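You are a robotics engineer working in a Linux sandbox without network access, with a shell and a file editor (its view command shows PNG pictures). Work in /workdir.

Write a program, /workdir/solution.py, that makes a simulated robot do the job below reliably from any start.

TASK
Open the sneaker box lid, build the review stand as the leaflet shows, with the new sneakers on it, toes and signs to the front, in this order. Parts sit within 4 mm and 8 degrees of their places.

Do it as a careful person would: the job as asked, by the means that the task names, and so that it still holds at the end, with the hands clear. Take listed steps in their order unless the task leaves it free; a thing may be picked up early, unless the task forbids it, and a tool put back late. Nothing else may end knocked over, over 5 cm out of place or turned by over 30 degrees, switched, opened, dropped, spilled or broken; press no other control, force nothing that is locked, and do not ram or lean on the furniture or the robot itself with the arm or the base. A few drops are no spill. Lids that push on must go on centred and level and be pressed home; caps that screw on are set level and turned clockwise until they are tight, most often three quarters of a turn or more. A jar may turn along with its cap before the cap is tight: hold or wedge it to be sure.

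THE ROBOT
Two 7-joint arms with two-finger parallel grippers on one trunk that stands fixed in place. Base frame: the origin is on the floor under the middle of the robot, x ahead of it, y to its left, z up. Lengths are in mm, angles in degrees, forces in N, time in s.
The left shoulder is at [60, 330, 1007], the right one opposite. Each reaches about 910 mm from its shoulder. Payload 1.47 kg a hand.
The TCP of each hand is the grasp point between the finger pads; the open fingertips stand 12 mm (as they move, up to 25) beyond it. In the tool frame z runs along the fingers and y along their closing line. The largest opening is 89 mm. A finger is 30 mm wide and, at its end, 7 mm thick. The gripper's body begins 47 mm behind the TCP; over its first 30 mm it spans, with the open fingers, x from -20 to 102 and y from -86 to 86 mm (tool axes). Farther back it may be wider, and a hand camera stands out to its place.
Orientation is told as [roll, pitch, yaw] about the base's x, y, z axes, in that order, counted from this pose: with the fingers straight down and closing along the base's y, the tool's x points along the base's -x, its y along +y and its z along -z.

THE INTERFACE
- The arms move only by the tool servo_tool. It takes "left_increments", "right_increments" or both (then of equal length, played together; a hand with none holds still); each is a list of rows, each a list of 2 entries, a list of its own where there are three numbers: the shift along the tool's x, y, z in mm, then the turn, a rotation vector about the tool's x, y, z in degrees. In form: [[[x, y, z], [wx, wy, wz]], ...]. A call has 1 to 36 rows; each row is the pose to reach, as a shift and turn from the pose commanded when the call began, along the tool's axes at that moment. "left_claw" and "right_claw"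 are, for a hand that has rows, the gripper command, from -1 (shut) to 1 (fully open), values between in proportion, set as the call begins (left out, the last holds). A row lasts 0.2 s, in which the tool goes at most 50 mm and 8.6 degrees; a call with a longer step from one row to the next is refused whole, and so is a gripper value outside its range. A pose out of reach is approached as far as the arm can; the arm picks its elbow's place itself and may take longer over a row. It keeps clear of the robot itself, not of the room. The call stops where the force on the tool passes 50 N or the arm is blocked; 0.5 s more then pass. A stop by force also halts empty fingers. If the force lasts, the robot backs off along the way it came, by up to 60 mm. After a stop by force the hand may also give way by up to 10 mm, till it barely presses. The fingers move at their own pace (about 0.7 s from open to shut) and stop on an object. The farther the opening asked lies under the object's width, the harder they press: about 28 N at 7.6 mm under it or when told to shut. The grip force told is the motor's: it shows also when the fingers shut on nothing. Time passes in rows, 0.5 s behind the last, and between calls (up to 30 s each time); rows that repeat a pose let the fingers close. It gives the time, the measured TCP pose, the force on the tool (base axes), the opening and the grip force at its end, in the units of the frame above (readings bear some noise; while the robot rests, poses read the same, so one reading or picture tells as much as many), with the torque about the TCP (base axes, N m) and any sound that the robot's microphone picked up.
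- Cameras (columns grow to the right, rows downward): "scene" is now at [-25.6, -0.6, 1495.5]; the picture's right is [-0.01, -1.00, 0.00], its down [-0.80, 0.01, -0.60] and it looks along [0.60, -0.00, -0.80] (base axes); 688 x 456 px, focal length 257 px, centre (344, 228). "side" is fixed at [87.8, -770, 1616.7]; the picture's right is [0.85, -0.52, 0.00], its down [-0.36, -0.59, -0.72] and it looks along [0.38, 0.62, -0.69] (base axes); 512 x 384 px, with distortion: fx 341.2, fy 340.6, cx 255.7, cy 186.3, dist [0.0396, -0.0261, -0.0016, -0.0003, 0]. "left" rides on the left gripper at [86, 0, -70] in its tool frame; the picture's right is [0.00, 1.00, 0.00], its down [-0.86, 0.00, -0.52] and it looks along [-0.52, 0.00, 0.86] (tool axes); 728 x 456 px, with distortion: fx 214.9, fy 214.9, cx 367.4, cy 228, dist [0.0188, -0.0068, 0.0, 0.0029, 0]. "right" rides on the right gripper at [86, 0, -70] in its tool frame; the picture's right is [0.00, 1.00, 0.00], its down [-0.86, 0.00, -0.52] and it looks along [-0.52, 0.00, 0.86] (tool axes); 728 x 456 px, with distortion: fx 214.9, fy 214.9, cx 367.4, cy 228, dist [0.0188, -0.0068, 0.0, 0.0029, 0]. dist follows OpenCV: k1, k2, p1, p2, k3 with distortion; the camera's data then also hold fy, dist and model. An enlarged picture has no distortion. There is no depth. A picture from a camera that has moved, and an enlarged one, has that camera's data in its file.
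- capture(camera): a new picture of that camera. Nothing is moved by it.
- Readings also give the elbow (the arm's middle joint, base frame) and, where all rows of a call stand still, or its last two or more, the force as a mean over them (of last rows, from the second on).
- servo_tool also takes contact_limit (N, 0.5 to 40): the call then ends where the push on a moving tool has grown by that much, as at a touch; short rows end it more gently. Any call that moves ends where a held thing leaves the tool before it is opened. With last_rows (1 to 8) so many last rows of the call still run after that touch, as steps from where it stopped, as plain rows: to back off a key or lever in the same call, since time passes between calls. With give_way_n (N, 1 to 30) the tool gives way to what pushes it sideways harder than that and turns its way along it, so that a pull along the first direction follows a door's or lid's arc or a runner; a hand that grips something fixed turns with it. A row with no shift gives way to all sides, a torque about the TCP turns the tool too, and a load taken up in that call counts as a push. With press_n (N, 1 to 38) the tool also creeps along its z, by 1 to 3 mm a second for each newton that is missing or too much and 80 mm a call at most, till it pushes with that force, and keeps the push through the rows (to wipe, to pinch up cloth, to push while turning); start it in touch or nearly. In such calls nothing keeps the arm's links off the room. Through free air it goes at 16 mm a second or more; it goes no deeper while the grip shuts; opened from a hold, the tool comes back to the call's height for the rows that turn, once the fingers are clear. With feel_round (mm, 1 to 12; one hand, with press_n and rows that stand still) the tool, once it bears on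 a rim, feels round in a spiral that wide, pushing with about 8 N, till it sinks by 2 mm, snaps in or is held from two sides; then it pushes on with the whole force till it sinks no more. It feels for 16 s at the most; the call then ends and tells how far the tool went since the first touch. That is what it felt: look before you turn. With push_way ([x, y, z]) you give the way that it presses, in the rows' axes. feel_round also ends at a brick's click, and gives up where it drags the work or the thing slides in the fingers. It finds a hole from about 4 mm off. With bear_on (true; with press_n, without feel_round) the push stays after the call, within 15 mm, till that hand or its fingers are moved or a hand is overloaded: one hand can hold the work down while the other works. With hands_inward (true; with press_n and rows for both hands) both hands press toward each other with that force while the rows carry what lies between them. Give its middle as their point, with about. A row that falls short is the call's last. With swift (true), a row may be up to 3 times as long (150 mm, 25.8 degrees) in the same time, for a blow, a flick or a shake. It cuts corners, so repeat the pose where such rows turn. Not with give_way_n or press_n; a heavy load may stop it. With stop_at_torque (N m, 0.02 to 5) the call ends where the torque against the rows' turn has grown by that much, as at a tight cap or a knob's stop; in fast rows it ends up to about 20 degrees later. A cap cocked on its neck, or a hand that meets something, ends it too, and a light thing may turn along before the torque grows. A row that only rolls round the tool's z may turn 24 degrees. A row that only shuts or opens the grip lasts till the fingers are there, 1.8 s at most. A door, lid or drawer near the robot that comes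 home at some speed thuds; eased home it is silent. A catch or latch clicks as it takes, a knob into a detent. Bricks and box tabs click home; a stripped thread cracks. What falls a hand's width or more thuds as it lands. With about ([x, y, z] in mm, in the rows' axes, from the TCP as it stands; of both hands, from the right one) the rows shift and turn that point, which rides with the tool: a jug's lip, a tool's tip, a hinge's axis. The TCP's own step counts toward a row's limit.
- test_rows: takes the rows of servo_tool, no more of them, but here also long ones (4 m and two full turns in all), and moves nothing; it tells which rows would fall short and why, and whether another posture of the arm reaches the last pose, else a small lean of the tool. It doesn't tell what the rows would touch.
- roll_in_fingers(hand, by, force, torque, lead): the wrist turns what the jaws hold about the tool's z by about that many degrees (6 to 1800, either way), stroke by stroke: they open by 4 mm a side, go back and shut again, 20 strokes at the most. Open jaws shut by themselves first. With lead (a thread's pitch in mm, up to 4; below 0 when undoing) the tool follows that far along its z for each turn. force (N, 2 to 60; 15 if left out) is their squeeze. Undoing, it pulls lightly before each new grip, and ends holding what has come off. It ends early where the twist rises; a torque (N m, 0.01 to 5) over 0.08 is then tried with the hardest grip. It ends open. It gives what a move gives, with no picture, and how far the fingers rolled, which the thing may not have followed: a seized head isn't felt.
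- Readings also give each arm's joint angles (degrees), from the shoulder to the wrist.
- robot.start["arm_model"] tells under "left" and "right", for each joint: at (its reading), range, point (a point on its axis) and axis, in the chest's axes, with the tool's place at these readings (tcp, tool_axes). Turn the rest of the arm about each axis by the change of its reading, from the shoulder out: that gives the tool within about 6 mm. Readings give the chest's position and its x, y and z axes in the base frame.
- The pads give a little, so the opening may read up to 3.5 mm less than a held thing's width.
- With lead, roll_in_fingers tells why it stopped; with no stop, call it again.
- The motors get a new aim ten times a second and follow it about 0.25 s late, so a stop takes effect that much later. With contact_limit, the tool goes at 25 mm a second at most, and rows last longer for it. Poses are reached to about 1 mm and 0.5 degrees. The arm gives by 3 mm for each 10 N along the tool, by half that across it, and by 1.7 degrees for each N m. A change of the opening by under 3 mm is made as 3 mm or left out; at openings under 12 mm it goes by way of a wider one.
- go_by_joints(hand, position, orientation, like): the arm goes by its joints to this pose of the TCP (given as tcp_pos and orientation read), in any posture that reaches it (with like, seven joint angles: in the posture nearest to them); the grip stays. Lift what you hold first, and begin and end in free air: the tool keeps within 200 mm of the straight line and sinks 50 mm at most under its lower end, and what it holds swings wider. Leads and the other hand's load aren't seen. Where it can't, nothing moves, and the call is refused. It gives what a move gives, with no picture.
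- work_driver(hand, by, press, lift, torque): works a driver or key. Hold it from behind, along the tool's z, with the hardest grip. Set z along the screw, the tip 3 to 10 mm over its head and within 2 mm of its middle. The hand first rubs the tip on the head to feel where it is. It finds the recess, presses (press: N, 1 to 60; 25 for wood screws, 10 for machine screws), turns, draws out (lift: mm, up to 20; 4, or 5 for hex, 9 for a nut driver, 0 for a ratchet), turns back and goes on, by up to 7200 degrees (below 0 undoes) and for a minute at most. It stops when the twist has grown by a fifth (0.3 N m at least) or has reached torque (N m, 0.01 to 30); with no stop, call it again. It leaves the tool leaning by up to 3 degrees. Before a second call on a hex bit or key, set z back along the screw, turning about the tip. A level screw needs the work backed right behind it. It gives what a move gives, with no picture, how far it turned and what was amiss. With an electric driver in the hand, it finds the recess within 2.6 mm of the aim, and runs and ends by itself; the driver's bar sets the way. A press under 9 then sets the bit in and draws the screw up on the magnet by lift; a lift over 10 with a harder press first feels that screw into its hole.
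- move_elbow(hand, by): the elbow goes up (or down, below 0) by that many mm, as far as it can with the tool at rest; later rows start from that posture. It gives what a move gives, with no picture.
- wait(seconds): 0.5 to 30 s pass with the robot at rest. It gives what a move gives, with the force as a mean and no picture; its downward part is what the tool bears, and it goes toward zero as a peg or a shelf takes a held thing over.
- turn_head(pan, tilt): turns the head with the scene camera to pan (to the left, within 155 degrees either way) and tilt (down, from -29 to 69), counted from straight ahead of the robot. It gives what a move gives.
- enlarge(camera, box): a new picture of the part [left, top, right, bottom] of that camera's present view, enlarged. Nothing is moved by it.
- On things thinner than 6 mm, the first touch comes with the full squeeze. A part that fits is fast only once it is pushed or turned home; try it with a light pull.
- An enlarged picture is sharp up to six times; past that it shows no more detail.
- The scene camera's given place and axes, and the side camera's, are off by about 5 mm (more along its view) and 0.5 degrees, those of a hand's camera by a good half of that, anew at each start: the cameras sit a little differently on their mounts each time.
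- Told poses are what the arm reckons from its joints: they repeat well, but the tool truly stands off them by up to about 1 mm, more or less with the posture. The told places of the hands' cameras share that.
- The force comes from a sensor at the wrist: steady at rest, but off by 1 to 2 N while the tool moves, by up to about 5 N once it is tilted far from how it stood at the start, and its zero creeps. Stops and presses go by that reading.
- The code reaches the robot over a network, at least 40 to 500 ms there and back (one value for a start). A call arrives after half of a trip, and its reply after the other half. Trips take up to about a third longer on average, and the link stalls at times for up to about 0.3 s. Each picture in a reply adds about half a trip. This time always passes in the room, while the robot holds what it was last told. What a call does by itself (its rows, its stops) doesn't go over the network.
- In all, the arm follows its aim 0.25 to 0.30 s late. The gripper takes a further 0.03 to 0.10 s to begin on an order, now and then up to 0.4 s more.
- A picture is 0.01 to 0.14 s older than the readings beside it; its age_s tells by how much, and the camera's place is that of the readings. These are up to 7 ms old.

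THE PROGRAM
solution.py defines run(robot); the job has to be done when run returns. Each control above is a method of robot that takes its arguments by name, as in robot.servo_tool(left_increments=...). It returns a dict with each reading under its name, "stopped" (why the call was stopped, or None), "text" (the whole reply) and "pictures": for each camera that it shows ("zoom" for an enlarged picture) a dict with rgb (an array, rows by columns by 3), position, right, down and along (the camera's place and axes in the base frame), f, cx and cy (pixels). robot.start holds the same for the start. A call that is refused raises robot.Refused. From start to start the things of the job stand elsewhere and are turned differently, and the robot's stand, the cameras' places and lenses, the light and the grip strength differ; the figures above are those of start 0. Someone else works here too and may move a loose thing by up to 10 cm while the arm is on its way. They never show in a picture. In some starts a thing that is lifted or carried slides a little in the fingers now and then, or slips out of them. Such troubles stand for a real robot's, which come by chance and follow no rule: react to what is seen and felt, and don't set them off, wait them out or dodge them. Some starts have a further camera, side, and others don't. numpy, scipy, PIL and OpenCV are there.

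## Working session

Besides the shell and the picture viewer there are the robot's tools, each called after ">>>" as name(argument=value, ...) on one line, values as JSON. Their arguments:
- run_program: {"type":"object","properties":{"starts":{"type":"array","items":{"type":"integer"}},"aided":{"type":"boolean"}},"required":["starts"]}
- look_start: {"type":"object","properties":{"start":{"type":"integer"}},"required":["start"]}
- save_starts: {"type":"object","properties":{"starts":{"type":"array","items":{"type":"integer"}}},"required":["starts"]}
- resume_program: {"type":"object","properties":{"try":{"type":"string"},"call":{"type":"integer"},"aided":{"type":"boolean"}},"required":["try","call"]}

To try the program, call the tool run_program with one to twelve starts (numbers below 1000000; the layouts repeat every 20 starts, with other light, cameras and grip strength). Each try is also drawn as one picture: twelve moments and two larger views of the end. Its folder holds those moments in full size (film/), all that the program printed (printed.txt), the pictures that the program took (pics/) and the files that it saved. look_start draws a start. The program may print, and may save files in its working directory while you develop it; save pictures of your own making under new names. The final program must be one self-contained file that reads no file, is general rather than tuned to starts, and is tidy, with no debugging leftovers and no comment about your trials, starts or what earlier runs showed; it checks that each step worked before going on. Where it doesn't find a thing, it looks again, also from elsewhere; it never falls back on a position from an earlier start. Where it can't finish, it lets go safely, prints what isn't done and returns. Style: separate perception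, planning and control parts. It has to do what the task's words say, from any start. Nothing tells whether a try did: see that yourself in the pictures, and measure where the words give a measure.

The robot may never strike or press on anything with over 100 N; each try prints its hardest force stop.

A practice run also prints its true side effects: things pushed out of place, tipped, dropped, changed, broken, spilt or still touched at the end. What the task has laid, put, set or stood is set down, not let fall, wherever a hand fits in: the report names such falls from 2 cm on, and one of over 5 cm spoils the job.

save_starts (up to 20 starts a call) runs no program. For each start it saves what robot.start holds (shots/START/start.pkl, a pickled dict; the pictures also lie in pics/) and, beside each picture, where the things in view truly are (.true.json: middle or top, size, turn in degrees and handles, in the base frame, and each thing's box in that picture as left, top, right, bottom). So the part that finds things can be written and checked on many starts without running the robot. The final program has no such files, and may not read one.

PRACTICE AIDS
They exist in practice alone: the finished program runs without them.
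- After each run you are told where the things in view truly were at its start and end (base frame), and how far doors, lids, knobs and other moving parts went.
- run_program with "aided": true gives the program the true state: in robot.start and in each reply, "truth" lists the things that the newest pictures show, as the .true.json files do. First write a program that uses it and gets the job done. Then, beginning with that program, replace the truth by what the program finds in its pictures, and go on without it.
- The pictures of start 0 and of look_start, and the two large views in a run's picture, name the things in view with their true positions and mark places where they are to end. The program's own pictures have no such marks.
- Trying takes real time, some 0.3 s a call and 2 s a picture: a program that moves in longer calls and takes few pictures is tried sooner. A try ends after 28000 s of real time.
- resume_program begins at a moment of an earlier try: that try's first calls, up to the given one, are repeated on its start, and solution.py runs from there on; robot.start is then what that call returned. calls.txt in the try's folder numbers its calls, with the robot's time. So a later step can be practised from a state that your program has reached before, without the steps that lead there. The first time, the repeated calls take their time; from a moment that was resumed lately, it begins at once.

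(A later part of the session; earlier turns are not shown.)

```bash
cd /workdir && cat src/f_planning.py
```

```text
# ======================================================================================
# Planning: reach, clearance, grasps and routes
# ======================================================================================

SIDES = ("right", "left")
DOWN = np.diag([1.0, -1.0, -1.0])


def hand_axes(yaw, tilt=0.0):
    """The camera's side points toward yaw, and the fingers lean that way by tilt."""
    return rz(yaw) @ ry(-tilt) @ DOWN


def backed_off(tool, distance):
    """The tool's pose after it has gone up this far, square to the line along which it shuts."""
    return shifted(tool, distance * unit(EZ - tool[2, 1] * tool[:3, 1]))


def hover(thing, tool):
    """The tool's pose above a part, with the fingertips higher than it."""
    return backed_off(tool, max(60, thing.corners[:, 2].max() - tool[2, 3] + 50))


class Arm:
    """The kinematics of one arm, for many poses at once."""

    RADIUS, WRIST = 54, 247

    def __init__(self, model, chest):
        self.zero, self.limits = np.array(model["at"]), np.array(model["range"])
        self.points = apply(chest, model["point"])
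        self.axes = unit(np.array(model["axis"]) @ chest[:3, :3].T)
        self.tool = chest @ pose(model["tcp"], np.transpose(model["tool_axes"]))
        self.shoulder = self.points[0]

    def chain(self, joints):
        """The joints' points and axes and the tool's pose."""
        angles = np.radians(joints - self.zero)[:, :, None, None]
        frames = np.tile(np.eye(4), (len(joints), 1, 1))
        points, axes = [], []
        for k, (point, axis) in enumerate(zip(self.points, self.axes)):
            points.append(frames[:, :3, :3] @ point + frames[:, :3, 3])
            axes.append(frames[:, :3, :3] @ axis)
            cross = np.cross(np.eye(3), axis)
            rotation = np.eye(3) + np.sin(angles[:, k]) * cross + (1 - np.cos(angles[:, k])) * (cross @ cross)
            frames[:, :3, 3] += (frames[:, :3, :3] @ (point - rotation @ point)[..., None])[..., 0]
            frames[:, :3, :3] = frames[:, :3, :3] @ rotation
        return np.stack(points, 1), np.stack(axes, 1), frames @ self.tool

    def shape(self, joints):
        """Blocks around the limbs."""
        points, cube = self.chain(joints[None])[0][0, [0, 2, 3, 5, 6]], grid(*[(-self.RADIUS, self.RADIUS)] * 3)
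        return Shape([Solid(np.vstack([start + cube, end + cube])) for start, end in zip(points, points[1:])], lines=[])

    def bearing(self, position):
        offset = position - self.shoulder
        return np.degrees(np.arctan2(offset[..., 1], offset[..., 0]))

    def solve(self, tools):
        """Joint angles with the elbow up, and the strain of each posture (infinite where out of reach)."""
        tools = np.asarray(tools)
        joints = np.tile([0.0, 15, 0, 90, 0, 60, 0], (len(tools), 1))
        joints[:, 0] = self.bearing(tools[:, :3, 3] - self.WRIST * tools[:, :3, 2]) * self.axes[0, 2]
        _, axes, reached = self.chain(joints)
        rest = reached[:, :3, :3].transpose(0, 2, 1) @ tools[:, :3, :3]
        roll = np.arctan2(rest[:, 1, 0] - rest[:, 0, 1], rest[:, 0, 0] + rest[:, 1, 1])
        joints[:, 6] = np.degrees(roll) * np.sum(axes[:, 6] * reached[:, :3, 2], axis=1)
        for _ in range(24):
            points, axes, reached = self.chain(joints)
            twist = Rotation.from_matrix(tools[:, :3, :3] @ reached[:, :3, :3].transpose(0, 2, 1)).as_rotvec()
            error = np.c_[(tools[:, :3, 3] - reached[:, :3, 3]) / 300, twist]
            slopes = np.concatenate([np.cross(axes, reached[:, None, :3, 3] - points) / 300, axes], 2)
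            wish = -np.radians(joints) * [0, 0, 0.5, 0, 0.08, 0, 0]
            error_left = error - (wish[:, None] @ slopes)[:, 0]
            matrix = slopes.transpose(0, 2, 1) @ slopes + 0.001 * np.eye(6)
            step = wish + (slopes @ np.linalg.solve(matrix, error_left[..., None]))[..., 0]
            joints += np.degrees(step / np.maximum(np.abs(step).max(1, keepdims=True) / 0.35, 1))
            joints[:, 3] = np.maximum(joints[:, 3], 30)
        joints[:, 6] = wrap(joints[:, 6])
        room = np.minimum(joints - self.limits[:, 0], self.limits[:, 1] - joints).min(1)
        strain = (np.maximum(65 - joints[:, 3], 0) * 0.8 + np.maximum(45 - room, 0) * 0.6
                  + np.maximum(25 - joints[:, 5], 0) * 0.4 + np.maximum(np.abs(joints[:, 4]) - 60, 0) * 0.8)
        fine = (np.abs(error).max(1) < 0.006) & (room > 14) & (joints[:, 3] > 38) & (np.abs(joints[:, 4]) < 105)
        return joints, np.where(fine, strain, np.inf)

    def strain_among(self, tools, things):
        """As solve, but a posture whose forearm comes near a thing counts as out of reach."""
        joints, strain = self.solve(tools)
        points = self.chain(joints)[0]
        forearm = np.stack([points[:, 5] + share * (points[:, 3] - points[:, 5]) for share in (0, 0.2, 0.4)], 1)
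        room = distances(forearm.reshape(-1, 3), things, self.RADIUS + 20).reshape(-1, 3).min(1) - self.RADIUS
        return joints, np.where(room > 6, strain + 20 - room, np.inf)

    def can_run(self, path, things):
        """Whether the joints get through the poses without a jump; the poses at both ends are taken on trust."""
        joints, strain = self.strain_among(path, things)
        return np.all(strain[1:-1] < np.inf) and np.abs(np.diff(joints[strain < np.inf], axis=0)).max(initial=0) < 45


class Grasp:
    """The tool's pose in a part's frame, with the part's width and the opening to come and go with."""

    def __init__(self, tool, width, dislike=0.0, play=18):
        self.tool, self.width, self.dislike = tool, width, dislike
        self.opening = min(round(width) + play, 88)


def pinched_area(kind, tool, width):
    """How much of the part lies between the pads, in square millimetres."""
    pad = grid(np.arange(-14, 15, 2), [0], fingertip(width) - np.arange(1, 30, 2))
    return 4 * np.sum(kind.shape.distance(apply(tool, pad)) < 0)


@functools.cache
def grasps_of(kind):
    """All grasps of a kind of part, with shallower ones for when it lies on its side."""
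    grasps, lying = [], [rest @ twin for rest in kind.rests[1:] for twin in kind.twins]
    lying = [rest for k, rest in enumerate(lying) if not any(np.allclose(rest[2], other[2]) for other in lying[:k])]
    for grip in kind.grips:
        angles = range(0, 360, 15) if grip.way_in is None else [grip.way_in]
        for angle, side, depth in itertools.product(angles, (1, -1), grip.depths):
            approach = turn(angle * grip.axis) @ unit(grip.axis[2] * grip.axis - EZ)
            axes = np.c_[np.cross(side * grip.axis, approach), side * grip.axis, approach]
            tool = pose(grip.point - (fingertip(grip.width) - depth) * approach, axes)
            grasp = Grasp(tool, grip.width, grip.dislike + 0.6 * (max(grip.depths) - depth))
            points = apply(tool, hand_points(grasp.opening))
            if grip.way_in is not None or kind.shape.distance(points).min() > 3:
                grasps.append(grasp)
                for rest in lying if depth == min(grip.depths) else ():
                    lift = 3.5 - apply(rest, points)[:, 2].min()
                    shallow = shifted(tool, lift * rest[2, :3])
                    area = pinched_area(kind, shallow, grip.width) if lift > 0 and approach @ rest[2, :3] < -0.6 else 0
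                    if area > 40:
                        grasps.append(Grasp(shallow, grip.width, grip.dislike + 1500 / area, play=10))
    return grasps


Move = collections.namedtuple("Move", "cost thing side grasp place")


def cheapest(moves):
    return min(filter(None, moves), key=lambda move: move.cost, default=None)


class Planner:
    """Chooses grasps, places, viewpoints and routes among the things that the world holds."""

    STEEPEST, MARGINS = 76, (2.5, 0.5, -2.0)

    def __init__(self, arms, world):
        self.arms, self.world, self.dice = arms, world, np.random.default_rng(0)
        self.banned, self.margin, self.working = set(), self.MARGINS[0], None

    def reach_costs(self, side, tools, things):
        """The cost of working at each pose and a little above it."""
        tools, arm = np.array(tools).reshape(-1, 4, 4), self.arms[side]
        tilts = np.degrees(np.arccos(np.clip(-tools[:, 2, 2], -1, 1)))
        wrists = tools[:, :3, 3] - arm.WRIST * tools[:, :3, 2]
        chosen = np.flatnonzero((tilts < self.STEEPEST) & (np.linalg.norm(wrists - arm.shoulder, axis=1) < 725))
        costs = np.full(len(tools), np.inf)
        if len(chosen):
            above = tools[chosen] + pose(55 * EZ) - np.eye(4)
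            strain = arm.strain_among(np.vstack([tools[chosen], above]), things)[1]
            costs[chosen] = strain.reshape(2, -1).max(0) + 0.25 * tilts[chosen]
        return costs

    def crowding(self, grasp, frame, things):
        """The cost of the hand's nearness to things as it comes down on a part in this pose, shuts and opens."""
        tool = frame @ grasp.tool
        points = np.vstack([swept(hand_points(grasp.opening), [backed_off(tool, z) for z in (0, 20, 45)]),
                            apply(tool, hand_points(round(grasp.width)))])
        room = clearance(points, things, 10)
        return np.inf if room < self.margin else 0.4 * (10 - room) ** 2

    def picks(self, thing, things):
        """The ways to take a part as it stands, as moves without a place."""
        crowding, moves = functools.cache(lambda grasp: self.crowding(grasp, thing.frame, things)), []
        for side in SIDES:
            grasps = [grasp for grasp in grasps_of(thing.kind) if (side, grasp) not in self.banned]
            costs = self.reach_costs(side, [thing.frame @ grasp.tool for grasp in grasps], things) + 6 * (side != self.working)
            moves += [Move(cost + grasp.dislike + crowding(grasp), thing, side, grasp, None)
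                      for cost, grasp in zip(costs, grasps) if cost < np.inf and crowding(grasp) < np.inf]
        return moves

    def transfer(self, picks, places, things):
        """The best move that begins with one of the picks and ends at one of the places."""
        options = []
        for side in SIDES:
            moves = [pick._replace(place=place @ twin) for pick in picks if pick.side == side
                     for place in places for twin in pick.thing.kind.twins]
            costs = self.reach_costs(side, [move.place @ move.grasp.tool for move in moves], things)
            options += [move._replace(cost=move.cost + cost) for move, cost in zip(moves, costs) if cost < np.inf]
        best, least = None, np.inf
        for move in sorted(options, key=lambda option: option.cost):
            if move.cost < least:
                cost = move.cost + self.crowding(move.grasp, move.place, things)
                if cost < least:
                    best, least = move._replace(cost=cost), cost
        return best

    def stages(self, kind, things):
        """Free places where a part can wait: for each roomy spot and each way of resting, its poses there."""
        mat, base = (self.world.of(floor)[0].frame for floor in (MAT, BASE))
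        standing = [thing for thing in things if thing.kind not in (TABLE, MAT, BASE)]
        if kind in (MAST, LONG_POST, SHORT_POST):
            parts = [thing for thing in standing if thing.kind is not RACK]
            holes = [mat @ pose((*hole, 0)) for hole in RACK_HOLES]
            yield [hole for hole in holes if clearance(apply(hole, kind.skin), parts) > 8]
        spots = np.vstack([apply(mat, grid(range(-130, 131, 20), range(-590, 200, 20), [0])), apply(base, [(32, 0, 0)])])
        spots = self.world.floor(spots[:, :2])
        to_rims = np.linalg.norm(spots[:, None, :2] - apply(base, BASE.shape.points)[:, :2], axis=2).min(1)
        merits = (np.minimum(distances(spots + 15 * EZ, standing, 90), to_rims + 15)
                  - 0.08 * np.abs(np.linalg.norm(spots - self.arms["right"].shoulder, axis=1) - 560))
        for _ in range(5):
            spot = spots[merits.argmax()]
            merits[np.linalg.norm(spots - spot, axis=1) < 70] = -np.inf
            for rest in kind.steady:
                frames = [pose(spot, rz(angle)) @ rest for angle in range(0, 360, 30)]
                yield [frame for frame in frames
                       if self.world.bears(kind, frame) and clearance(apply(frame, kind.skin), standing) > 10]

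    def set_aside(self, picks, things):
        """A move to any place where the part can wait."""
        stages = self.stages(picks[0].thing.kind, things) if picks else []
        return next(filter(None, (self.transfer(picks, frames, things) for frames in stages)), None)

    def regrasp(self, picks, place, things):
        """A move to a stage from which another grasp gets the part to the place, or which at least rights it a little."""
        if not picks or not self.picks(Thing(picks[0].thing.kind, place), things):
            return None
        thing, righting = picks[0].thing, []
        for frames in self.stages(thing.kind, things):
            firsts = sorted(filter(None, (self.transfer(picks, [frame], things) for frame in frames)), key=lambda move: move.cost)
            seconds = (self.transfer(self.picks(Thing(thing.kind, move.place), things), [place], things) for move in firsts)
            pairs = (first._replace(cost=first.cost + second.cost) for first, second in zip(firsts, seconds) if second)
            best = cheapest(itertools.islice(pairs, 4))
            if best:
                return best
            righting += [move for move in firsts if lean(move.place) < lean(thing.frame) - 40]
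        return cheapest(righting)

    def unblock(self, thing, loose):
        """A move that takes a neighbour out of the hand's way to the part."""
        neighbours = [other for other in loose if other is not thing]
        options = []
        for pick in self.picks(thing, self.world.others(*loose)):
            blockers = [other for other in neighbours if self.crowding(pick.grasp, thing.frame, [other]) == np.inf]
            options.append((pick.cost + 30 * len(blockers), pick, blockers))
        for _, pick, blockers in sorted((option for option in options if option[2]), key=lambda option: option[0])[:6]:
            room = Thing(Kind("room for the hand", hand_shape(pick.grasp.opening)), thing.frame @ pick.grasp.tool)
            moves = [self.set_aside(self.picks(other, self.world.others(other)), self.world.others(other) + [room])
                     for other in blockers]
            if any(moves):
                return cheapest(moves)
        return None

    def next_move(self, choices, place, loose):
        """The first move toward getting one of the parts to the place, and whether it gets it there."""
        for self.margin in self.MARGINS:
            starts = [(self.picks(thing, self.world.others(thing)), self.world.others(thing)) for thing in choices]
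            direct = cheapest(self.transfer(picks, [place], things) for picks, things in starts)
            move = (direct or cheapest(self.regrasp(picks, place, things) for picks, things in starts)
                    or cheapest(self.unblock(thing, loose) for thing in choices))
            if move:
                return move, move is direct
        return None, False

    def lid_stroke(self, box):
        """The side, and the poses in which one finger hooks under the lid's rim and leads it over the hinge."""
        def tool(angle, out, up, along_hinge, slant):
            axes = rx(55 - 0.8 * max(0, angle - 40)) @ DOWN @ ry(slant)
            tip = HINGE + along_hinge * EX + rx(-angle) @ [0, -out, up]
            return box.frame @ pose(tip - axes @ [-14 * np.sign(slant), LID_GAP / 2, fingertip(LID_GAP)], axes)

        stations = [(0, 250, -46), (0, 213.5, -46), (0, 215, 9)] + [(angle, 208, -46) for angle in range(15, 161, 5)]
        options = []
        for side, along_hinge, slant in itertools.product(SIDES, (-40, -70, -100), (0, 12, 24)):
            path = [tool(*station, along_hinge, slant) for station in stations]
            strain = self.arms[side].strain_among(path + [raised(path[0], 80)], self.world.others(box))[1].max()
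            room = clearance(swept(hand_points(LID_GAP), path[:3]), self.world.others(box), 10)
            options.append((strain + 0.6 * slant - 0.1 * along_hinge + 5 * (10 - room), side, path))
        return min(options, key=lambda option: option[0])[1:]

    def base_way(self, base):
        """Poses through which the base comes to face the front within easy reach; none if it stands so."""
        board, things = self.world.of(MAT)[0].frame, [thing for thing in self.world.others(base, *base.riders) if thing.kind not in (TABLE, MAT)]
        farthest, askew = max(565, board[0, 3] - 45), wrap(heading(base.frame) - heading(board))
        if abs(askew) < 10 and base.frame[0, 3] < farthest + 12:
            return []
        outline, options = along(rounded(130, 120, 12, 12), 15)[0], []
        turns = [angle for angle in (-askew, 360 * np.sign(askew) - askew) if abs(angle) < 200]
        for spot, angle in itertools.product(grid(board[0, 3] + np.arange(-50, 41, 10), base.frame[1, 3] + np.arange(-70, 71, 10)), turns):
            there = pose((*spot, base.frame[2, 3]), base.frame[:3, :3])
            spins = [turned(there, rz(part), there[:3, 3]) for part in np.linspace(0, angle, int(abs(angle) / 10) + 2)]
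            corners = [base.frame] + spins + [shifted(spins[-1], min(farthest - spot[0], 0) * EX)]
            room = clearance(swept(outline, corners), things, 16)
            length = np.linalg.norm(spot - base.frame[:2, 3]) + max(spot[0] - farthest, 0)
            options.append((0.1 * length + 0.02 * abs(angle) + 0.2 * (16 - room) ** 2, corners))
        return evenly(min(options, key=lambda option: option[0])[1], 4, 2)

    def base_stroke(self, base, handle, way):
        """The pick of the handle, a part in the base, that leads the base farthest, and how many poses it gets through."""
        things, seat, options = self.world.others(handle, base), inverse(base.frame) @ handle.frame, []
        stations = list(range(0, len(way) - 1, 5)) + [len(way) - 1]
        for pick in self.picks(handle, self.world.others(handle)):
            if pick.grasp.width < 10 and pick.grasp.dislike == 0:
                tools = [way[k] @ seat @ pick.grasp.tool for k in stations]
                joints, strain = self.arms[pick.side].strain_among(tools, things)
                fine = ((strain < 30) & (np.abs(np.diff(joints[:, 6], prepend=joints[0, 6])) < 60)
                        & [clearance(apply(tool, hand_points(pick.grasp.opening)), things) > 2 for tool in tools])
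                count = np.cumprod(fine).sum()
                if count > 1:
                    options.append((0.3 * (pick.cost + strain[:count].max()) - stations[count - 1], pick, stations[count - 1] + 1))
        return min(options, key=lambda option: option[0], default=(0, None, 0))[1:]

    def viewpoint(self, side, target, distance, twist, tilt, points):
        """A free pose, near the wished twist and tilt, from which the hand's camera looks at the target."""
        arm, options = self.arms[side], grid((distance, distance + 50, distance + 100), range(-90, 91, 15), range(0, 56, 5))
        axes = [hand_axes(arm.bearing(target), option[2]) @ rz(option[1]) for option in options]
        tools = [pose(target - one @ (CAMERA + option[0] * SIGHT), one) for option, one in zip(options, axes)]
        costs = arm.strain_among(tools, self.world.things)[1] + np.abs(options - (distance, twist, tilt)) @ (0.15, 0.3, 0.5)
        return next((tools[k] for k in np.argsort(costs) if costs[k] < np.inf
                     and clearance(apply(tools[k], points), self.world.things, 31) > 30), None)

    def leg(self, side, start, goal, step):
        """Poses on a straight line; the hand rolls the way that its last joint can follow."""
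        ends, arm = [], self.arms[side]
        for frame in (start, goal):
            axes = frame[:3, :3] @ DOWN
            yaw = np.degrees(np.arctan2(axes[1, 0] - axes[0, 1], axes[0, 0] + axes[1, 1]))
            bearing = arm.bearing(frame[:3, 3] - arm.WRIST * frame[:3, 2])
            ends.append(np.r_[frame[:3, 3], bearing + wrap(yaw - bearing), turn_vector(rz(-yaw) @ axes)])
        change = ends[1] - ends[0]
        if apart(start, goal)[1] < 20:
            change[3] = wrap(change[3])
        count = int(max(np.linalg.norm(change[:3]) / step, np.linalg.norm(change[3:]) / 7.5)) + 1
        values = ends[0] + np.outer(np.arange(1, count + 1) / count, change)
        return [pose(value[:3], rz(value[3]) @ turn(value[4:]) @ DOWN) for value in values]

    def route(self, side, start, goal, points):
        """Poses from start to goal that keep the points, given in the tool's frame, clear of all things.

        The hand goes up, across and down where that is free, and else by a detour.
        """
        things, arm = self.world.things, self.arms[side]
        tight = min(clearance(apply(frame, points), things, 18) for frame in (start, goal)) - 2
        needed = tight if np.all(np.array(apart(start, goal)) < 12) else 16
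        inward = unit((arm.shoulder - (start[:3, 3] + goal[:3, 3]) / 2) * [1, 1, 0])
        rises = range(-30 * int(abs(start[2, 3] - goal[2, 3]) / 30), 241, 30)
        for rise, pull in sorted(itertools.product(rises, (0, 90)), key=lambda pair: abs(pair[0]) + 1.5 * pair[1]):
            level = max(start[2, 3], goal[2, 3]) + rise
            first, last = (raised(frame, max(level - frame[2, 3], 0)) for frame in (start, goal))
            across = self.leg(side, first, last, 40)
            bulge = pull * np.sin(np.pi * np.arange(1, len(across) + 1) / len(across))
            across = [shifted(frame, amount * inward) for frame, amount in zip(across, bulge)]
            path = evenly([start, first] + across + [goal], 40)
            if (arm.can_run(path, things) and clearance(swept(points, path), things, 18) > tight
                    and clearance(swept(points, evenly([first] + across, 20)), things, 18) > needed):
                return path
        return self.detour(side, start, goal, points)

    def way_points(self, side, start, goal):
        """Poses within reach: both ends, the columns above them, and random ones about the line between them."""
        arm, line = self.arms[side], [start] * 8 + self.leg(side, start, goal, 20) + [goal] * 8
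        frames = [raised(end, height) for end in (start, goal) for height in range(20, 221, 20)]
        for k in self.dice.integers(len(line), size=700):
            frame = shifted(line[k], self.dice.choice((40, 110)) * (self.dice.normal(size=3) + EZ))
            outward = rz(arm.bearing(frame[:3, 3])) @ -EY * self.dice.choice((0, 0, 12, 25))
            frames.append(turned(frame, turn(outward), frame[:3, 3]))
        strain = arm.strain_among(frames, self.world.things)[1]
        return [start, goal] + [frame for frame, value in zip(frames, strain) if value < 45]

    def detour(self, side, start, goal, points):
        """The shortest free way through a net of way points; its legs are tested only as they come into question."""
        things, arm = self.world.things, self.arms[side]
        frames = np.array(self.way_points(side, start, goal))
        rooms = np.array([clearance(apply(frame, points), things, 20) for frame in frames])
        over_end = np.any([np.all(frames[:, :2, 3] == end[:2, 3], axis=1) for end in (start, goal)], axis=0)
        frames, rooms = frames[over_end | (rooms > 14)], rooms[over_end | (rooms > 14)]
        marks = (frames[:, :3, 3:] + 150 * frames[:, :3, :3]).reshape(-1, 9)
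        lengths = np.linalg.norm(marks[:, None] - marks, axis=2) / 3 ** 0.5
        costs = np.where(lengths < 170, lengths * (1 + 0.06 * (20 - np.minimum(rooms[:, None], rooms))) + 20, np.inf)

        @functools.cache
        def free_leg(first, second):
            leg = self.leg(side, frames[first], frames[second], 16)
            needed = min(rooms[first], rooms[second], 14) - 2
            if arm.can_run([frames[first]] + leg, things) and clearance(swept(points, leg), things, 14) > needed:
                return leg + leg[-1:]
            costs[first, second] = costs[second, first] = np.inf
            return None

        for _ in range(300):
            onward, chain = dijkstra(costs, indices=1, return_predecessors=True)[1], [0]
            while chain[-1] > 1 or len(chain) == 1:
                chain.append(onward[chain[-1]])
            if chain[-1] != 1:
                break
            legs = [free_leg(*pair) for pair in zip(chain, chain[1:])]
            if all(legs):
                return sum(legs, [])
        return None
```

```bash
cd /workdir && cat src/g_control.py
```

```text
# ======================================================================================
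# Control: the hands
# ======================================================================================

TOOL_AT_ZERO = np.diag([-1.0, 1.0, -1.0])


class Trouble(Exception):
    """A step did not go as it should."""


class Hopeless(Exception):
    """Trying again won't help."""


class Link:
    """The robot, with its newest readings."""

    def __init__(self, robot):
        self.robot, self.readings = robot, dict(robot.start)

    def call(self, name, **arguments):
        try:
            reply = getattr(self.robot, name)(**arguments)
        except self.robot.Refused as refusal:
            raise Trouble(f"the robot refused: {refusal}") from refusal
        self.readings.update({key: value for key, value in reply.items() if key != "pictures"})
        return reply


class Hand:
    """One arm with its gripper. The load is the part that it holds, the hold that part's pose in the tool's frame."""

    def __init__(self, link, side):
        self.link, self.side = link, side
        chest = pose(link.readings["chest position"], np.transpose(link.readings["chest axes"]))
        self.arm = Arm(link.readings["arm_model"][side], chest)
        self.home = pose((400, np.copysign(400, self.arm.shoulder[1]), 1120), hand_axes(0))
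        self.load = self.hold = self.grasp = None

    def reading(self, name):
        return np.array(self.link.readings[f"{self.side}_{name}"], float)

    @property
    def frame(self):
        axes = Rotation.from_euler("xyz", self.reading("orientation"), degrees=True).as_matrix()
        return pose(self.reading("tcp_pos"), axes @ TOOL_AT_ZERO)

    @property
    def gap(self):
        return float(np.clip(self.reading("finger_gap"), 0, FULL_GAP))

    def points(self, gap=None):
        """Points on the hand, as it is and at another opening, and on its load."""
        gaps = {round(self.gap), round(self.gap if gap is None else gap)}
        return np.vstack([hand_points(one) for one in gaps] + ([apply(self.hold, self.load.kind.skin)] if self.load else []))

    def grips(self, width):
        return max(width - 4.5, 1.2) < self.gap < width + 4

    def rows(self, path):
        back, rows, last = inverse(self.frame), [], np.zeros(3)
        for frame in path:
            twist = turn_vector(back @ frame)
            last = min(twist, twist - 360 * unit(twist), key=lambda option: np.linalg.norm(option - last))
            rows.append([(back @ frame)[:3, 3].tolist(), last.tolist()])
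        return {f"{self.side}_increments": rows}

    def play(self, path, gap=None, **options):
        """Runs through the poses; tells why the arm stopped, if it did."""
        if gap is not None:
            options[f"{self.side}_claw"] = float(np.clip(2 * gap / FULL_GAP - 1, -1, 1))
        while path:
            path = evenly([self.frame, path[0]], 49, 8.4) + path[1:]
            stopped = self.link.call("servo_tool", **self.rows(path[:36]), **options)["stopped"]
            if self.load and not self.grips(self.grasp.width):
                raise Trouble(f"the {self.load.kind.name} slipped out")
            if stopped:
                return stopped
            path = path[36:]
        return None

    def slide(self, goal, step=30.0, **options):
        return self.play(evenly([self.frame, goal], step) + [goal], **options)

    def travel(self, path, gap=None):
        """Runs through free air and settles on the last pose."""
        stopped = self.play(path + path[-1:], gap)
        if not stopped and np.any(np.array(apart(self.frame, path[-1])) > (0.8, 0.5)):
            stopped = self.slide(path[-1])
        if stopped or np.any(np.array(apart(self.frame, path[-1])) > (4, 3)):
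            raise Trouble(f"the {self.side} hand did not arrive: {stopped or 'out of reach'}")

    def can_follow(self, path):
        sparse = path[:-1][::len(path) // 35 + 1] + path[-1:]
        return not self.link.call("test_rows", **self.rows(sparse)).get(f"{self.side} hand would fall short")

    def unwind(self):
        """Goes home by the joints, into the plain posture there."""
        joints = self.arm.solve([self.home])[0][0]
        if np.abs(joints - self.reading("joint angles")).max() > 20:
            orientation = Rotation.from_matrix(self.home[:3, :3] @ TOOL_AT_ZERO).as_euler("xyz", degrees=True)
            self.link.call("go_by_joints", hand=self.side, position=self.home[:3, 3].tolist(),
                           orientation=orientation.tolist(), like=joints.tolist())

    def set_gap(self, gap):
        self.play([self.frame], gap)

    def pinch(self, tool, width):
        """Comes down with open fingers and shuts them on a part."""
        self.travel(evenly([self.frame, backed_off(tool, 40)], 20))
        self.slide(tool, 5, contact_limit=5)
        if apart(self.frame, tool)[0] > 2.5:
            raise Trouble("the fingers met something on their way down")
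        self.set_gap(0)
        if not self.grips(width):
            raise Trouble(f"the fingers shut to {self.gap:.0f} mm instead of {width:.0f}")

    def let_down(self, goal, depth):
        """Lowers the load until it stands, in a hole of this depth; tells how far above the goal that is."""
        def push():
            last, height = np.inf, self.frame[2, 3] - goal[2, 3]
            while 2.5 < height < last - 0.7:
                self.slide(raised(self.frame, -3 - height), 2, contact_limit=6)
                last, height = height, self.frame[2, 3] - goal[2, 3]
            return height

        self.travel(evenly([self.frame, raised(goal, depth + 5)], 8))
        if not depth:
            self.slide(raised(goal, -10), 2, contact_limit=5)
        elif push() > depth - 5:
            self.play([self.frame] * 12, press_n=8, push_way=(-self.frame[2, :3]).tolist(), feel_round=5)
            push()
        return self.frame[2, 3] - goal[2, 3]

    def let_go(self):
        """Opens the fingers; gives back the part, in the pose that it had in them."""
        thing, self.load = self.load, None
        thing.frame = self.frame @ self.hold
        self.set_gap(self.grasp.opening)
        return thing


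class Body:
    """Both arms: one works while the other waits at its side."""

    def __init__(self, hands, planner):
        self.hands, self.planner = hands, planner

    def park(self, side):
        hand = self.hands[side]
        path = self.planner.route(side, hand.frame, hand.home, hand.points())
        if path and hand.can_follow(path):
            hand.travel(path)
        else:
            hand.slide(raised(hand.frame, max(1080 - hand.frame[2, 3], 0)))
        hand.unwind()
        self.planner.working = None

    def go(self, side, goal, gap=None, onward=()):
        """Takes a hand to a pose, in a posture from which it can go on through the onward poses."""
        hand = self.hands[side]
        if self.planner.working not in (None, side):
            self.park(self.planner.working)
        for _ in range(2):
            path = self.planner.route(side, hand.frame, goal, hand.points(gap))
            if path and hand.can_follow(path + list(onward)):
                self.planner.working = side
                hand.travel(path, gap)
                return hand
            self.park(side)
        raise Trouble(f"the {side} hand finds no way")
```

```bash
cd /workdir && cat src/h_job.py
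```

```text
# ======================================================================================
# The job: looking about
# ======================================================================================

class Scout:
    """Moves the cameras about to find things and to measure them."""

    ANGLES = ((-60, 15), (60, 15), (0, 40), (-90, 35), (90, 35), (0, 10))
    WORKSPACE = np.array([620.0, 0, 750])
    ZONES = ((50, -310, 0), (50, 30, 0), (50, 370, 0))

    def __init__(self, eyes, world, planner, body):
        self.eyes, self.world, self.planner, self.body = eyes, world, planner, body

    def nearer_side(self, target):
        laden = [side for side, hand in self.body.hands.items() if hand.load]
        return laden[0] if laden else "left" if target[1] > 120 else "right"

    def view_from(self, side, target, distance, angles, half):
        hand = self.body.hands[side]
        gap = None if hand.load else FULL_GAP
        tool = self.planner.viewpoint(side, target, distance, *angles, hand.points(gap))
        if tool is not None:
            self.body.go(side, tool, gap)
        return self.eyes.look(side, target, half)

    def rounds(self, target, half, side=None):
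        """Yields views of a place, the head's and two of a hand's, and each time one from another angle."""
        side, views = side or self.nearer_side(target), []
        for angles in self.ANGLES:
            views = views[-1:] + [self.view_from(side, target, max(1.5 * half, 300), angles, half)]
            if len(views) == 2:
                yield views + [self.eyes.look("scene", target, half)]

    def find_fixture(self, kind, views, spots, height, headings, least):
        """The pose of a large thing: from the views at hand, or else from the hands' cameras as well."""
        places = np.c_[spots, np.full(len(spots), height)]
        for views in itertools.chain([views], self.rounds(self.WORKSPACE, 420)):
            fits = [fit for fit in self.world.fits(views, kind, places, [np.eye(4)], headings) if fit.score > least]
            if fits:
                return max(fits, key=lambda fit: fit.score * fit.count ** 0.5).frame
        raise Hopeless(f"the {kind.name} is not to be seen")

    def calibrate(self, side):
        """Measures the base and the mount of a hand's camera together."""
        base, mounts = self.world.of(BASE)[0], self.eyes.mounts
        for _ in range(3):
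            mounts.pop(side, None)
            views = [self.view_from(side, apply(base.frame, BASE_TOP * EZ), 320, angles, 200) for angles in ((75, 5), (0, 15), (-75, 5))]
            self.world.track(views[-1:], base, 120)
            fit = fit_kind(views, BASE, base.frame, self.world.screens(base), FLAT, 6, [side])
            if fit.score > self.world.SURE:
                base.move(fit.frame)
                return views
        raise Hopeless("the base can't be measured")

    def survey(self):
        world, mounts = self.world, self.eyes.mounts
        self.eyes.face(self.WORKSPACE)
        wide, spots = self.eyes.look("scene", self.WORKSPACE, 420), grid(range(330, 1001, 8), range(-450, 601, 8))
        for kind, height, headings in ((BOX, BOARD_TOP, range(-40, 41, 5)), (BASE, BOARD_TOP, None), (LEAFLET, BOARD_TOP - 6, range(-30, 31, 3))):
            world.add(kind, self.find_fixture(kind, [wide], spots, height, headings, 0.35))
        base = world.of(BASE)[0]
        rough = base.frame
        views = self.calibrate("right")
        if apart(rough, base.frame)[0] < 30:
            mounts["scene"] = inverse(wide.told) @ base.frame @ inverse(rough) @ wide.frame
        spots = base.frame[:2, 3] + grid(range(-150, 151, 5), range(-330, 331, 5))
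        board = self.find_fixture(BOARD, [wide], spots, BOARD_TOP, np.arange(-15, 15.1, 1), 0.2)
        ground = [world.add(kind, board) for kind in (MAT, RACK, TABLE, CLUTTER)]
        for k, round_views in enumerate(self.rounds(apply(board, self.ZONES[0]), 260, "right")):
            if k == 0:
                board = fit_kind(views + round_views[:2], BOARD, board, world.screens(*ground), reach=10).frame
                for thing in ground:
                    thing.frame = board
                both = Kind("base and board", joined([(BASE.shape, base.frame), (BOARD.shape, board)]))
                fit_kind([wide, round_views[-1]], both, np.eye(4), world.screens(base, *ground), FIXED, 4, ["scene"])
                for kind in (BOX, LEAFLET):
                    world.track([wide], world.of(kind)[0], 30)
            places = world.floor(apply(board, grid(range(-180, 290, 3), range(-620, -40, 3), [0]))[:, :2])
            for kind, count in PARTS.items():
                world.find(round_views, kind, count, places, kind.rests[:None if k else 2 if kind is SHORT_POST else 1], (0.55, 0.48, 0.42)[k])
            if k == 2 or all(len(world.of(kind)) == count for kind, count in PARTS.items()):
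                break
        for kind, count in PARTS.items():
            self.search_table(kind, count)
        self.calibrate("left")

    def search_table(self, kind, count):
        """Looks over the table, zone by zone, until the world holds as many of the kind as the count."""
        for zone in self.ZONES:
            centre = apply(self.world.of(MAT)[0].frame, zone)
            places = self.world.floor(centre[:2] + grid(*[np.arange(-270, 271, 3)] * 2))
            rounds = self.rounds(centre, 270 + 0.5 * kind.shape.radius)
            for _ in range(3):
                if len(self.world.of(kind)) == count:
                    return
                self.world.find(next(rounds), kind, count, places, kind.rests)
        if len(self.world.of(kind)) < count:
            raise Hopeless(f"a {kind.name} is not to be seen")

    def recover(self, thing):
        """Finds a part that is no longer where it was, or whose floor has been moved."""
        for floor in self.world.of(BASE) + self.world.of(OPEN_BOX):
            if clearance(thing.middle[None], [floor], 100) < 100:
                self.relocate(floor)
        rounds = self.rounds(thing.middle, 130 + 0.5 * thing.kind.shape.radius)
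        if not any(self.world.track(views, thing, 130) for views in itertools.islice(rounds, 2)):
            self.world.remove(thing)
            self.search_table(thing.kind, len(self.world.of(thing.kind)) + 1)
            thing.frame = self.world.things.pop().frame
            self.world.things.append(thing)

    def relocate(self, thing):
        """Measures a large thing from above, and looks for it nearby if it has been moved."""
        if not any(self.world.track(views, thing, 130) for views in self.rounds(thing.middle, 250)):
            raise Hopeless(f"the {thing.kind.name} is not to be seen")

    def glance(self, side, target, half):
        """Views of a place by a hand, from where it stands, and by the head."""
        return [self.eyes.look(camera, target, half) for camera in (side, "scene")]

    def on_base(self, views):
        """Measures the base by the hand's views and ties the head's view, the last, to it; tells whether it was seen."""
        base = self.world.of(BASE)[0]
        seen = self.world.track(views[:-1], base)
        if seen:
            self.world.tie(views[-1], base)
        return seen


# ======================================================================================
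# The job: its steps
# ======================================================================================

class Job:
    """Placed holds the parts by their steps, and lost those that have to be found again."""

    TRIES, STROKES = 12, 8

    def __init__(self, robot):
        link = Link(robot)
        self.hands = {side: Hand(link, side) for side in SIDES}
        self.world = World()
        self.planner = Planner({side: hand.arm for side, hand in self.hands.items()}, self.world)
        self.body = Body(self.hands, self.planner)
        self.eyes = Eyes(link, self.hands)
        self.scout = Scout(self.eyes, self.world, self.planner, self.body)
        self.steps, self.placed, self.lost = leaflet_steps(), {}, []
        self.tries = collections.Counter()
        self.opened = self.to_review = False

    @property
    def base(self):
        return self.world.of(BASE)[0]

    def tasks(self):
        """What is still to do, the most pressing first, each with an action that brings it nearer."""
        for hand in self.hands.values():
            if hand.load:
                yield f"set down the {hand.load.kind.name}", functools.partial(self.free, hand)
        if self.lost:
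            yield f"find the {self.lost[-1].kind.name}", self.find_lost
        if not self.opened:
            yield "open the lid", self.open_lid
        if self.to_review:
            yield "look the stand over", self.review
        steering = "turn the base to the front"
        has_handle = self.steps[0] in self.placed and not any(step.kind in SHOES for step in self.placed)
        if has_handle and self.tries[steering] < self.STROKES and self.planner.base_way(self.base):
            yield steering, self.face_front
        for step in self.steps:
            if step not in self.placed:
                yield f"place the {step.name}", functools.partial(self.mount, step)

    def run(self):
        for hand in self.hands.values():
            hand.unwind()
        self.scout.survey()
        while task := next(self.tasks(), None):
            name, action = task
            self.tries[name] += 1
            if self.tries[name] > self.TRIES:
                raise Hopeless(f"could not {name}")
            try:
                action()
            except Trouble as trouble:
                print(f"trying to {name}: {trouble}")

    def finish(self):
        """Leaves both hands empty and out of the way."""
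        for hand in self.hands.values():
            with contextlib.suppress(Trouble):
                if hand.load:
                    self.free(hand)
            with contextlib.suppress(Trouble):
                if hand.load:
                    hand.slide(raised(hand.frame, -300), 5, contact_limit=5)
                    self.release(hand)
        with contextlib.suppress(Trouble):
            if self.planner.working:
                self.body.park(self.planner.working)

    def free(self, hand):
        """Notes a load that has slipped out, or sets down one that is still held."""
        if hand.grips(hand.grasp.width):
            held = Move(0, hand.load, hand.side, Grasp(inverse(hand.hold), hand.grasp.width), None)
            move = self.planner.set_aside([held], self.world.things)
            if move is None:
                raise Trouble("there is no room for it")
            self.stage(hand, move.place)
        else:
            thing = hand.let_go()
            thing.frame = raised(thing.frame, BOARD_TOP - thing.corners[:, 2].min())
            self.world.things.append(thing)
            self.lost.append(thing)
            self.to_review = bool(self.placed)

    def find_lost(self):
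        self.scout.recover(self.lost[-1])
        self.lost.pop()

    def open_lid(self):
        """Leads the lid over its hinge; it counts as open once both sneakers are seen in the box."""
        if self.world.of(BOX):
            box = self.world.of(BOX)[0]
            self.scout.relocate(box)
            side, path = self.planner.lid_stroke(box)
            hand, planned = self.body.go(side, path[0], LID_GAP, path[1:]), box.frame
            self.world.track([self.eyes.look("scene", box.middle, 260)], box, 110)
            if apart(planned, box.frame)[0] > 8:
                return
            stopped = hand.play(evenly([hand.frame] + path[:3], 5) + evenly(path[2:], 20))
            hand.slide(raised(hand.frame, 150) if not stopped else hand.frame @ pose(-60 * EZ))
            box.kind, box.riders = OPEN_BOX, [self.world.add(LID, box.frame @ pose(HINGE, rx(-LID_OPEN)))]
        box, most = self.world.of(OPEN_BOX)[0], 0
        for views in itertools.islice(self.scout.rounds(box.middle, 220), 3):
            self.world.track(views, box, 110)
            places = self.world.floor(apply(box.frame, grid(range(-30, 31, 3), range(-90, 91, 3), [0]))[:, :2])
            most = max(most, self.world.find_pair(views, places))
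            if most == 2:
                box.riders += [self.world.of(kind)[0] for kind in SHOES]
                self.opened = True
                return
        if not most:
            self.world.remove(box.riders[0])
            box.kind = BOX

    def face_front(self):
        """One stroke that turns or draws the base, with the score plate as its handle."""
        base, plate = self.base, self.placed[self.steps[0]]
        way = self.planner.base_way(base)
        pick, count = self.planner.base_stroke(base, plate, way)
        if pick is None:
            raise Trouble("no hand can lead the base")
        grip, planned = inverse(base.frame) @ raised(plate.frame @ pick.grasp.tool, 2), base.frame
        hand = self.body.go(pick.side, hover(plate, plate.frame @ pick.grasp.tool), pick.grasp.opening)
        if self.world.track([self.eyes.look(pick.side, plate.middle, 130)], base) and apart(planned, base.frame)[0] < 6:
            self.grab(hand, pick)
            hand.play([frame @ grip for frame in way[:count]])
            hand.set_gap(pick.grasp.opening)
            base.move(hand.frame @ inverse(grip))
            hand.slide(raised(hand.frame, 70))
        self.scout.relocate(base)

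    def seat_of(self, step):
        """A step's place: on the base, or on top of its post as that truly stands."""
        seat = self.base.frame @ step.seat
        if len(step.under) == 1:
            post = self.placed[step.under[0]]
            seat[:2, 3] = apply(post.frame, post.kind.shape.high[2] * EZ)[:2]
        return seat

    def mount(self, step):
        """Makes one move toward getting a part into the step's seat."""
        loose = self.world.others(*self.placed.values())
        choices = [thing for thing in loose if thing.kind is step.kind]
        if any(self.accept(step, thing) for thing in choices):
            return
        move, direct = self.planner.next_move(choices, self.seat_of(step), [thing for thing in loose if thing.kind in PARTS])
        if move is None:
            self.planner.banned.clear()
            self.lost += choices
            raise Trouble("no grasp fits")
        twin = inverse(self.seat_of(step)) @ move.place
        try:
            hand = self.take(move)
            if hand and direct:
                self.insert(hand, step, twin)
                self.check(hand, step, move.thing)
            elif hand:
                self.stage(hand, move.place)
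        except Trouble:
            self.planner.banned.add((move.side, move.grasp))
            raise

    def grab(self, hand, move):
        tool = move.thing.frame @ move.grasp.tool
        try:
            hand.pinch(tool, move.grasp.width)
        except Trouble:
            self.lost.append(move.thing)
            hand.set_gap(move.grasp.opening)
            hand.slide(hover(move.thing, tool), 10)
            raise

    def take(self, move):
        """Picks a part up after a last look; gives the hand, or nothing if the part wasn't where it was planned for."""
        thing, planned = move.thing, move.thing.frame
        tool = planned @ move.grasp.tool
        hand = self.body.go(move.side, hover(thing, tool), move.grasp.opening, [tool])
        if not self.world.track([self.eyes.look(move.side, thing.middle, thing.kind.shape.radius + 35)], thing):
            self.lost.append(thing)
            return None
        if np.any(np.array(apart(planned, thing.frame)) > (6, 8)):
            return None
        self.grab(hand, move)
        hand.load, hand.hold, hand.grasp = thing, inverse(move.grasp.tool), move.grasp
        self.world.remove(thing)
        hand.travel(evenly([hand.frame, raised(hand.frame, 24)], 4) + evenly([raised(hand.frame, 24), raised(hand.frame, 45)], 10))
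        return hand

    def measure_hold(self, hand, views):
        for view in views:
            view.own = [screen for screen in view.own if screen[0] is not hand.load.kind.shape]
        hold = self.world.fit_held(views, hand.load.kind, hand.frame, hand.hold)
        hand.hold = hand.hold if hold is None else hold

    def insert(self, hand, step, twin):
        """Brings the load over its seat, measures both there, and sets it in."""
        def goal():
            return self.seat_of(step) @ twin @ inverse(hand.hold)

        for _ in range(4):
            aim = goal()
            self.body.go(hand.side, raised(aim, step.depth + 24), onward=[aim])
            views = self.scout.glance(hand.side, self.seat_of(step)[:3, 3] + 30 * EZ, 150)
            if not self.scout.on_base(views):
                self.scout.relocate(self.base)
                continue
            if len(step.under) == 1:
                self.track_step(views, step.under[0], self.placed[step.under[0]])
            self.measure_hold(hand, views)
            if np.any(np.array(apart(aim, goal())) > (8, 8)):
                continue
            if step.kind in SHOES:
                short = shifted(goal(), -6 * self.base.frame[:3, 0])
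                hand.travel(evenly([hand.frame, raised(short, step.depth + 10)], 8))
                hand.slide(raised(short, 5), 4, contact_limit=4)
            if hand.let_down(goal(), 0 if step.kind in SHOES else step.depth) < 0.4 * step.depth:
                self.release(hand)
                return
            hand.slide(raised(aim, step.depth + 24), 8)
        raise Trouble("it does not go in")

    def stage(self, hand, place):
        """Sets the load down where it can wait."""
        goal = place @ inverse(hand.hold)
        depth = HOLE_DEPTH if clearance(place[None, :3, 3] + 9 * EZ, self.world.of(RACK)) < 0 else 0
        self.body.go(hand.side, raised(goal, depth + 24), onward=[goal])
        self.measure_hold(hand, self.scout.glance(hand.side, place[:3, 3] + 30 * EZ, 120))
        if hand.let_down(place @ inverse(hand.hold), depth) > 9:
            hand.slide(raised(goal, depth + 24), 8)
            raise Trouble("it does not come to stand")
        self.release(hand)

    def release(self, hand):
        thing = hand.let_go()
        self.world.things.append(thing)
        hand.slide(hover(thing, hand.frame), 10)

    def track_step(self, views, step, thing):
        return self.world.track_seated(views, thing, self.seat_of(step), step.play)

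    def check(self, hand, step, thing):
        """Measures a part that has been set in: at a glance where that will do, and else from further angles."""
        half = max(thing.kind.shape.radius + 50, 130)
        glances = [] if step.kind in SHOES else [self.scout.glance(hand.side, thing.middle, half)]
        seen = False
        for views in itertools.chain(glances, itertools.islice(self.scout.rounds(thing.middle, half, hand.side), 2)):
            self.scout.on_base(views)
            if self.track_step(views, step, thing):
                if self.accept(step, thing):
                    return
                if seen:
                    break
                seen = True
        if not seen:
            self.lost.append(thing)
        raise Trouble("it is not seen to sit right")

    def sits(self, step, thing):
        """The part's pose, turned to the twin that matches the step's seat, if it is near enough to that seat."""
        seat = self.seat_of(step)
        frame = min((thing.frame @ twin for twin in thing.kind.twins), key=lambda option: apart(option, seat)[1])
        shift = frame[:3, 3] - seat[:3, 3]
        allowed = min(2.2 + 0.3 * self.tries[f"place the {step.name}"], 3.8)
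        return frame if np.hypot(*shift[:2]) < allowed and abs(shift[2]) < 4 and apart(frame, seat)[1] < 5 else None

    def accept(self, step, thing):
        """Counts a part as placed if it is known to sit in the step's seat."""
        frame = self.sits(step, thing)
        if frame is not None:
            thing.frame, self.placed[step] = frame, thing
            self.base.riders.append(thing)
            self.planner.banned.clear()
            self.to_review = self.to_review or len(self.placed) == len(self.steps)
        return frame is not None

    def review(self):
        """Looks at the parts that bear no others; one that has left its place counts as loose again."""
        doubted = [step for step in self.placed if not any(step in other.under for other in self.placed)]
        for views in itertools.islice(self.scout.rounds(apply(self.base.frame, 110 * EZ), 230), 4):
            self.scout.on_base(views)
            doubted = [step for step in doubted if not self.track_step(views, step, self.placed[step])
                       or apart(self.placed[step].frame, self.seat_of(step))[0] > 4]
            if not doubted:
                break
        for step in doubted:
            self.lost.append(self.placed.pop(step))
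            self.base.riders.remove(self.lost[-1])
        self.to_review = bool(doubted and self.placed)


def run(robot):
    job = Job(robot)
    try:
        job.run()
    except (Trouble, Hopeless) as trouble:
        print("given up:", trouble)
    job.finish()
    left = ["the lid"] * (not job.opened) + [f"the {step.name}" for step in job.steps if step not in job.placed]
    print("not done: " + ", ".join(left) if left else "done: the box is open and the stand is built")
```

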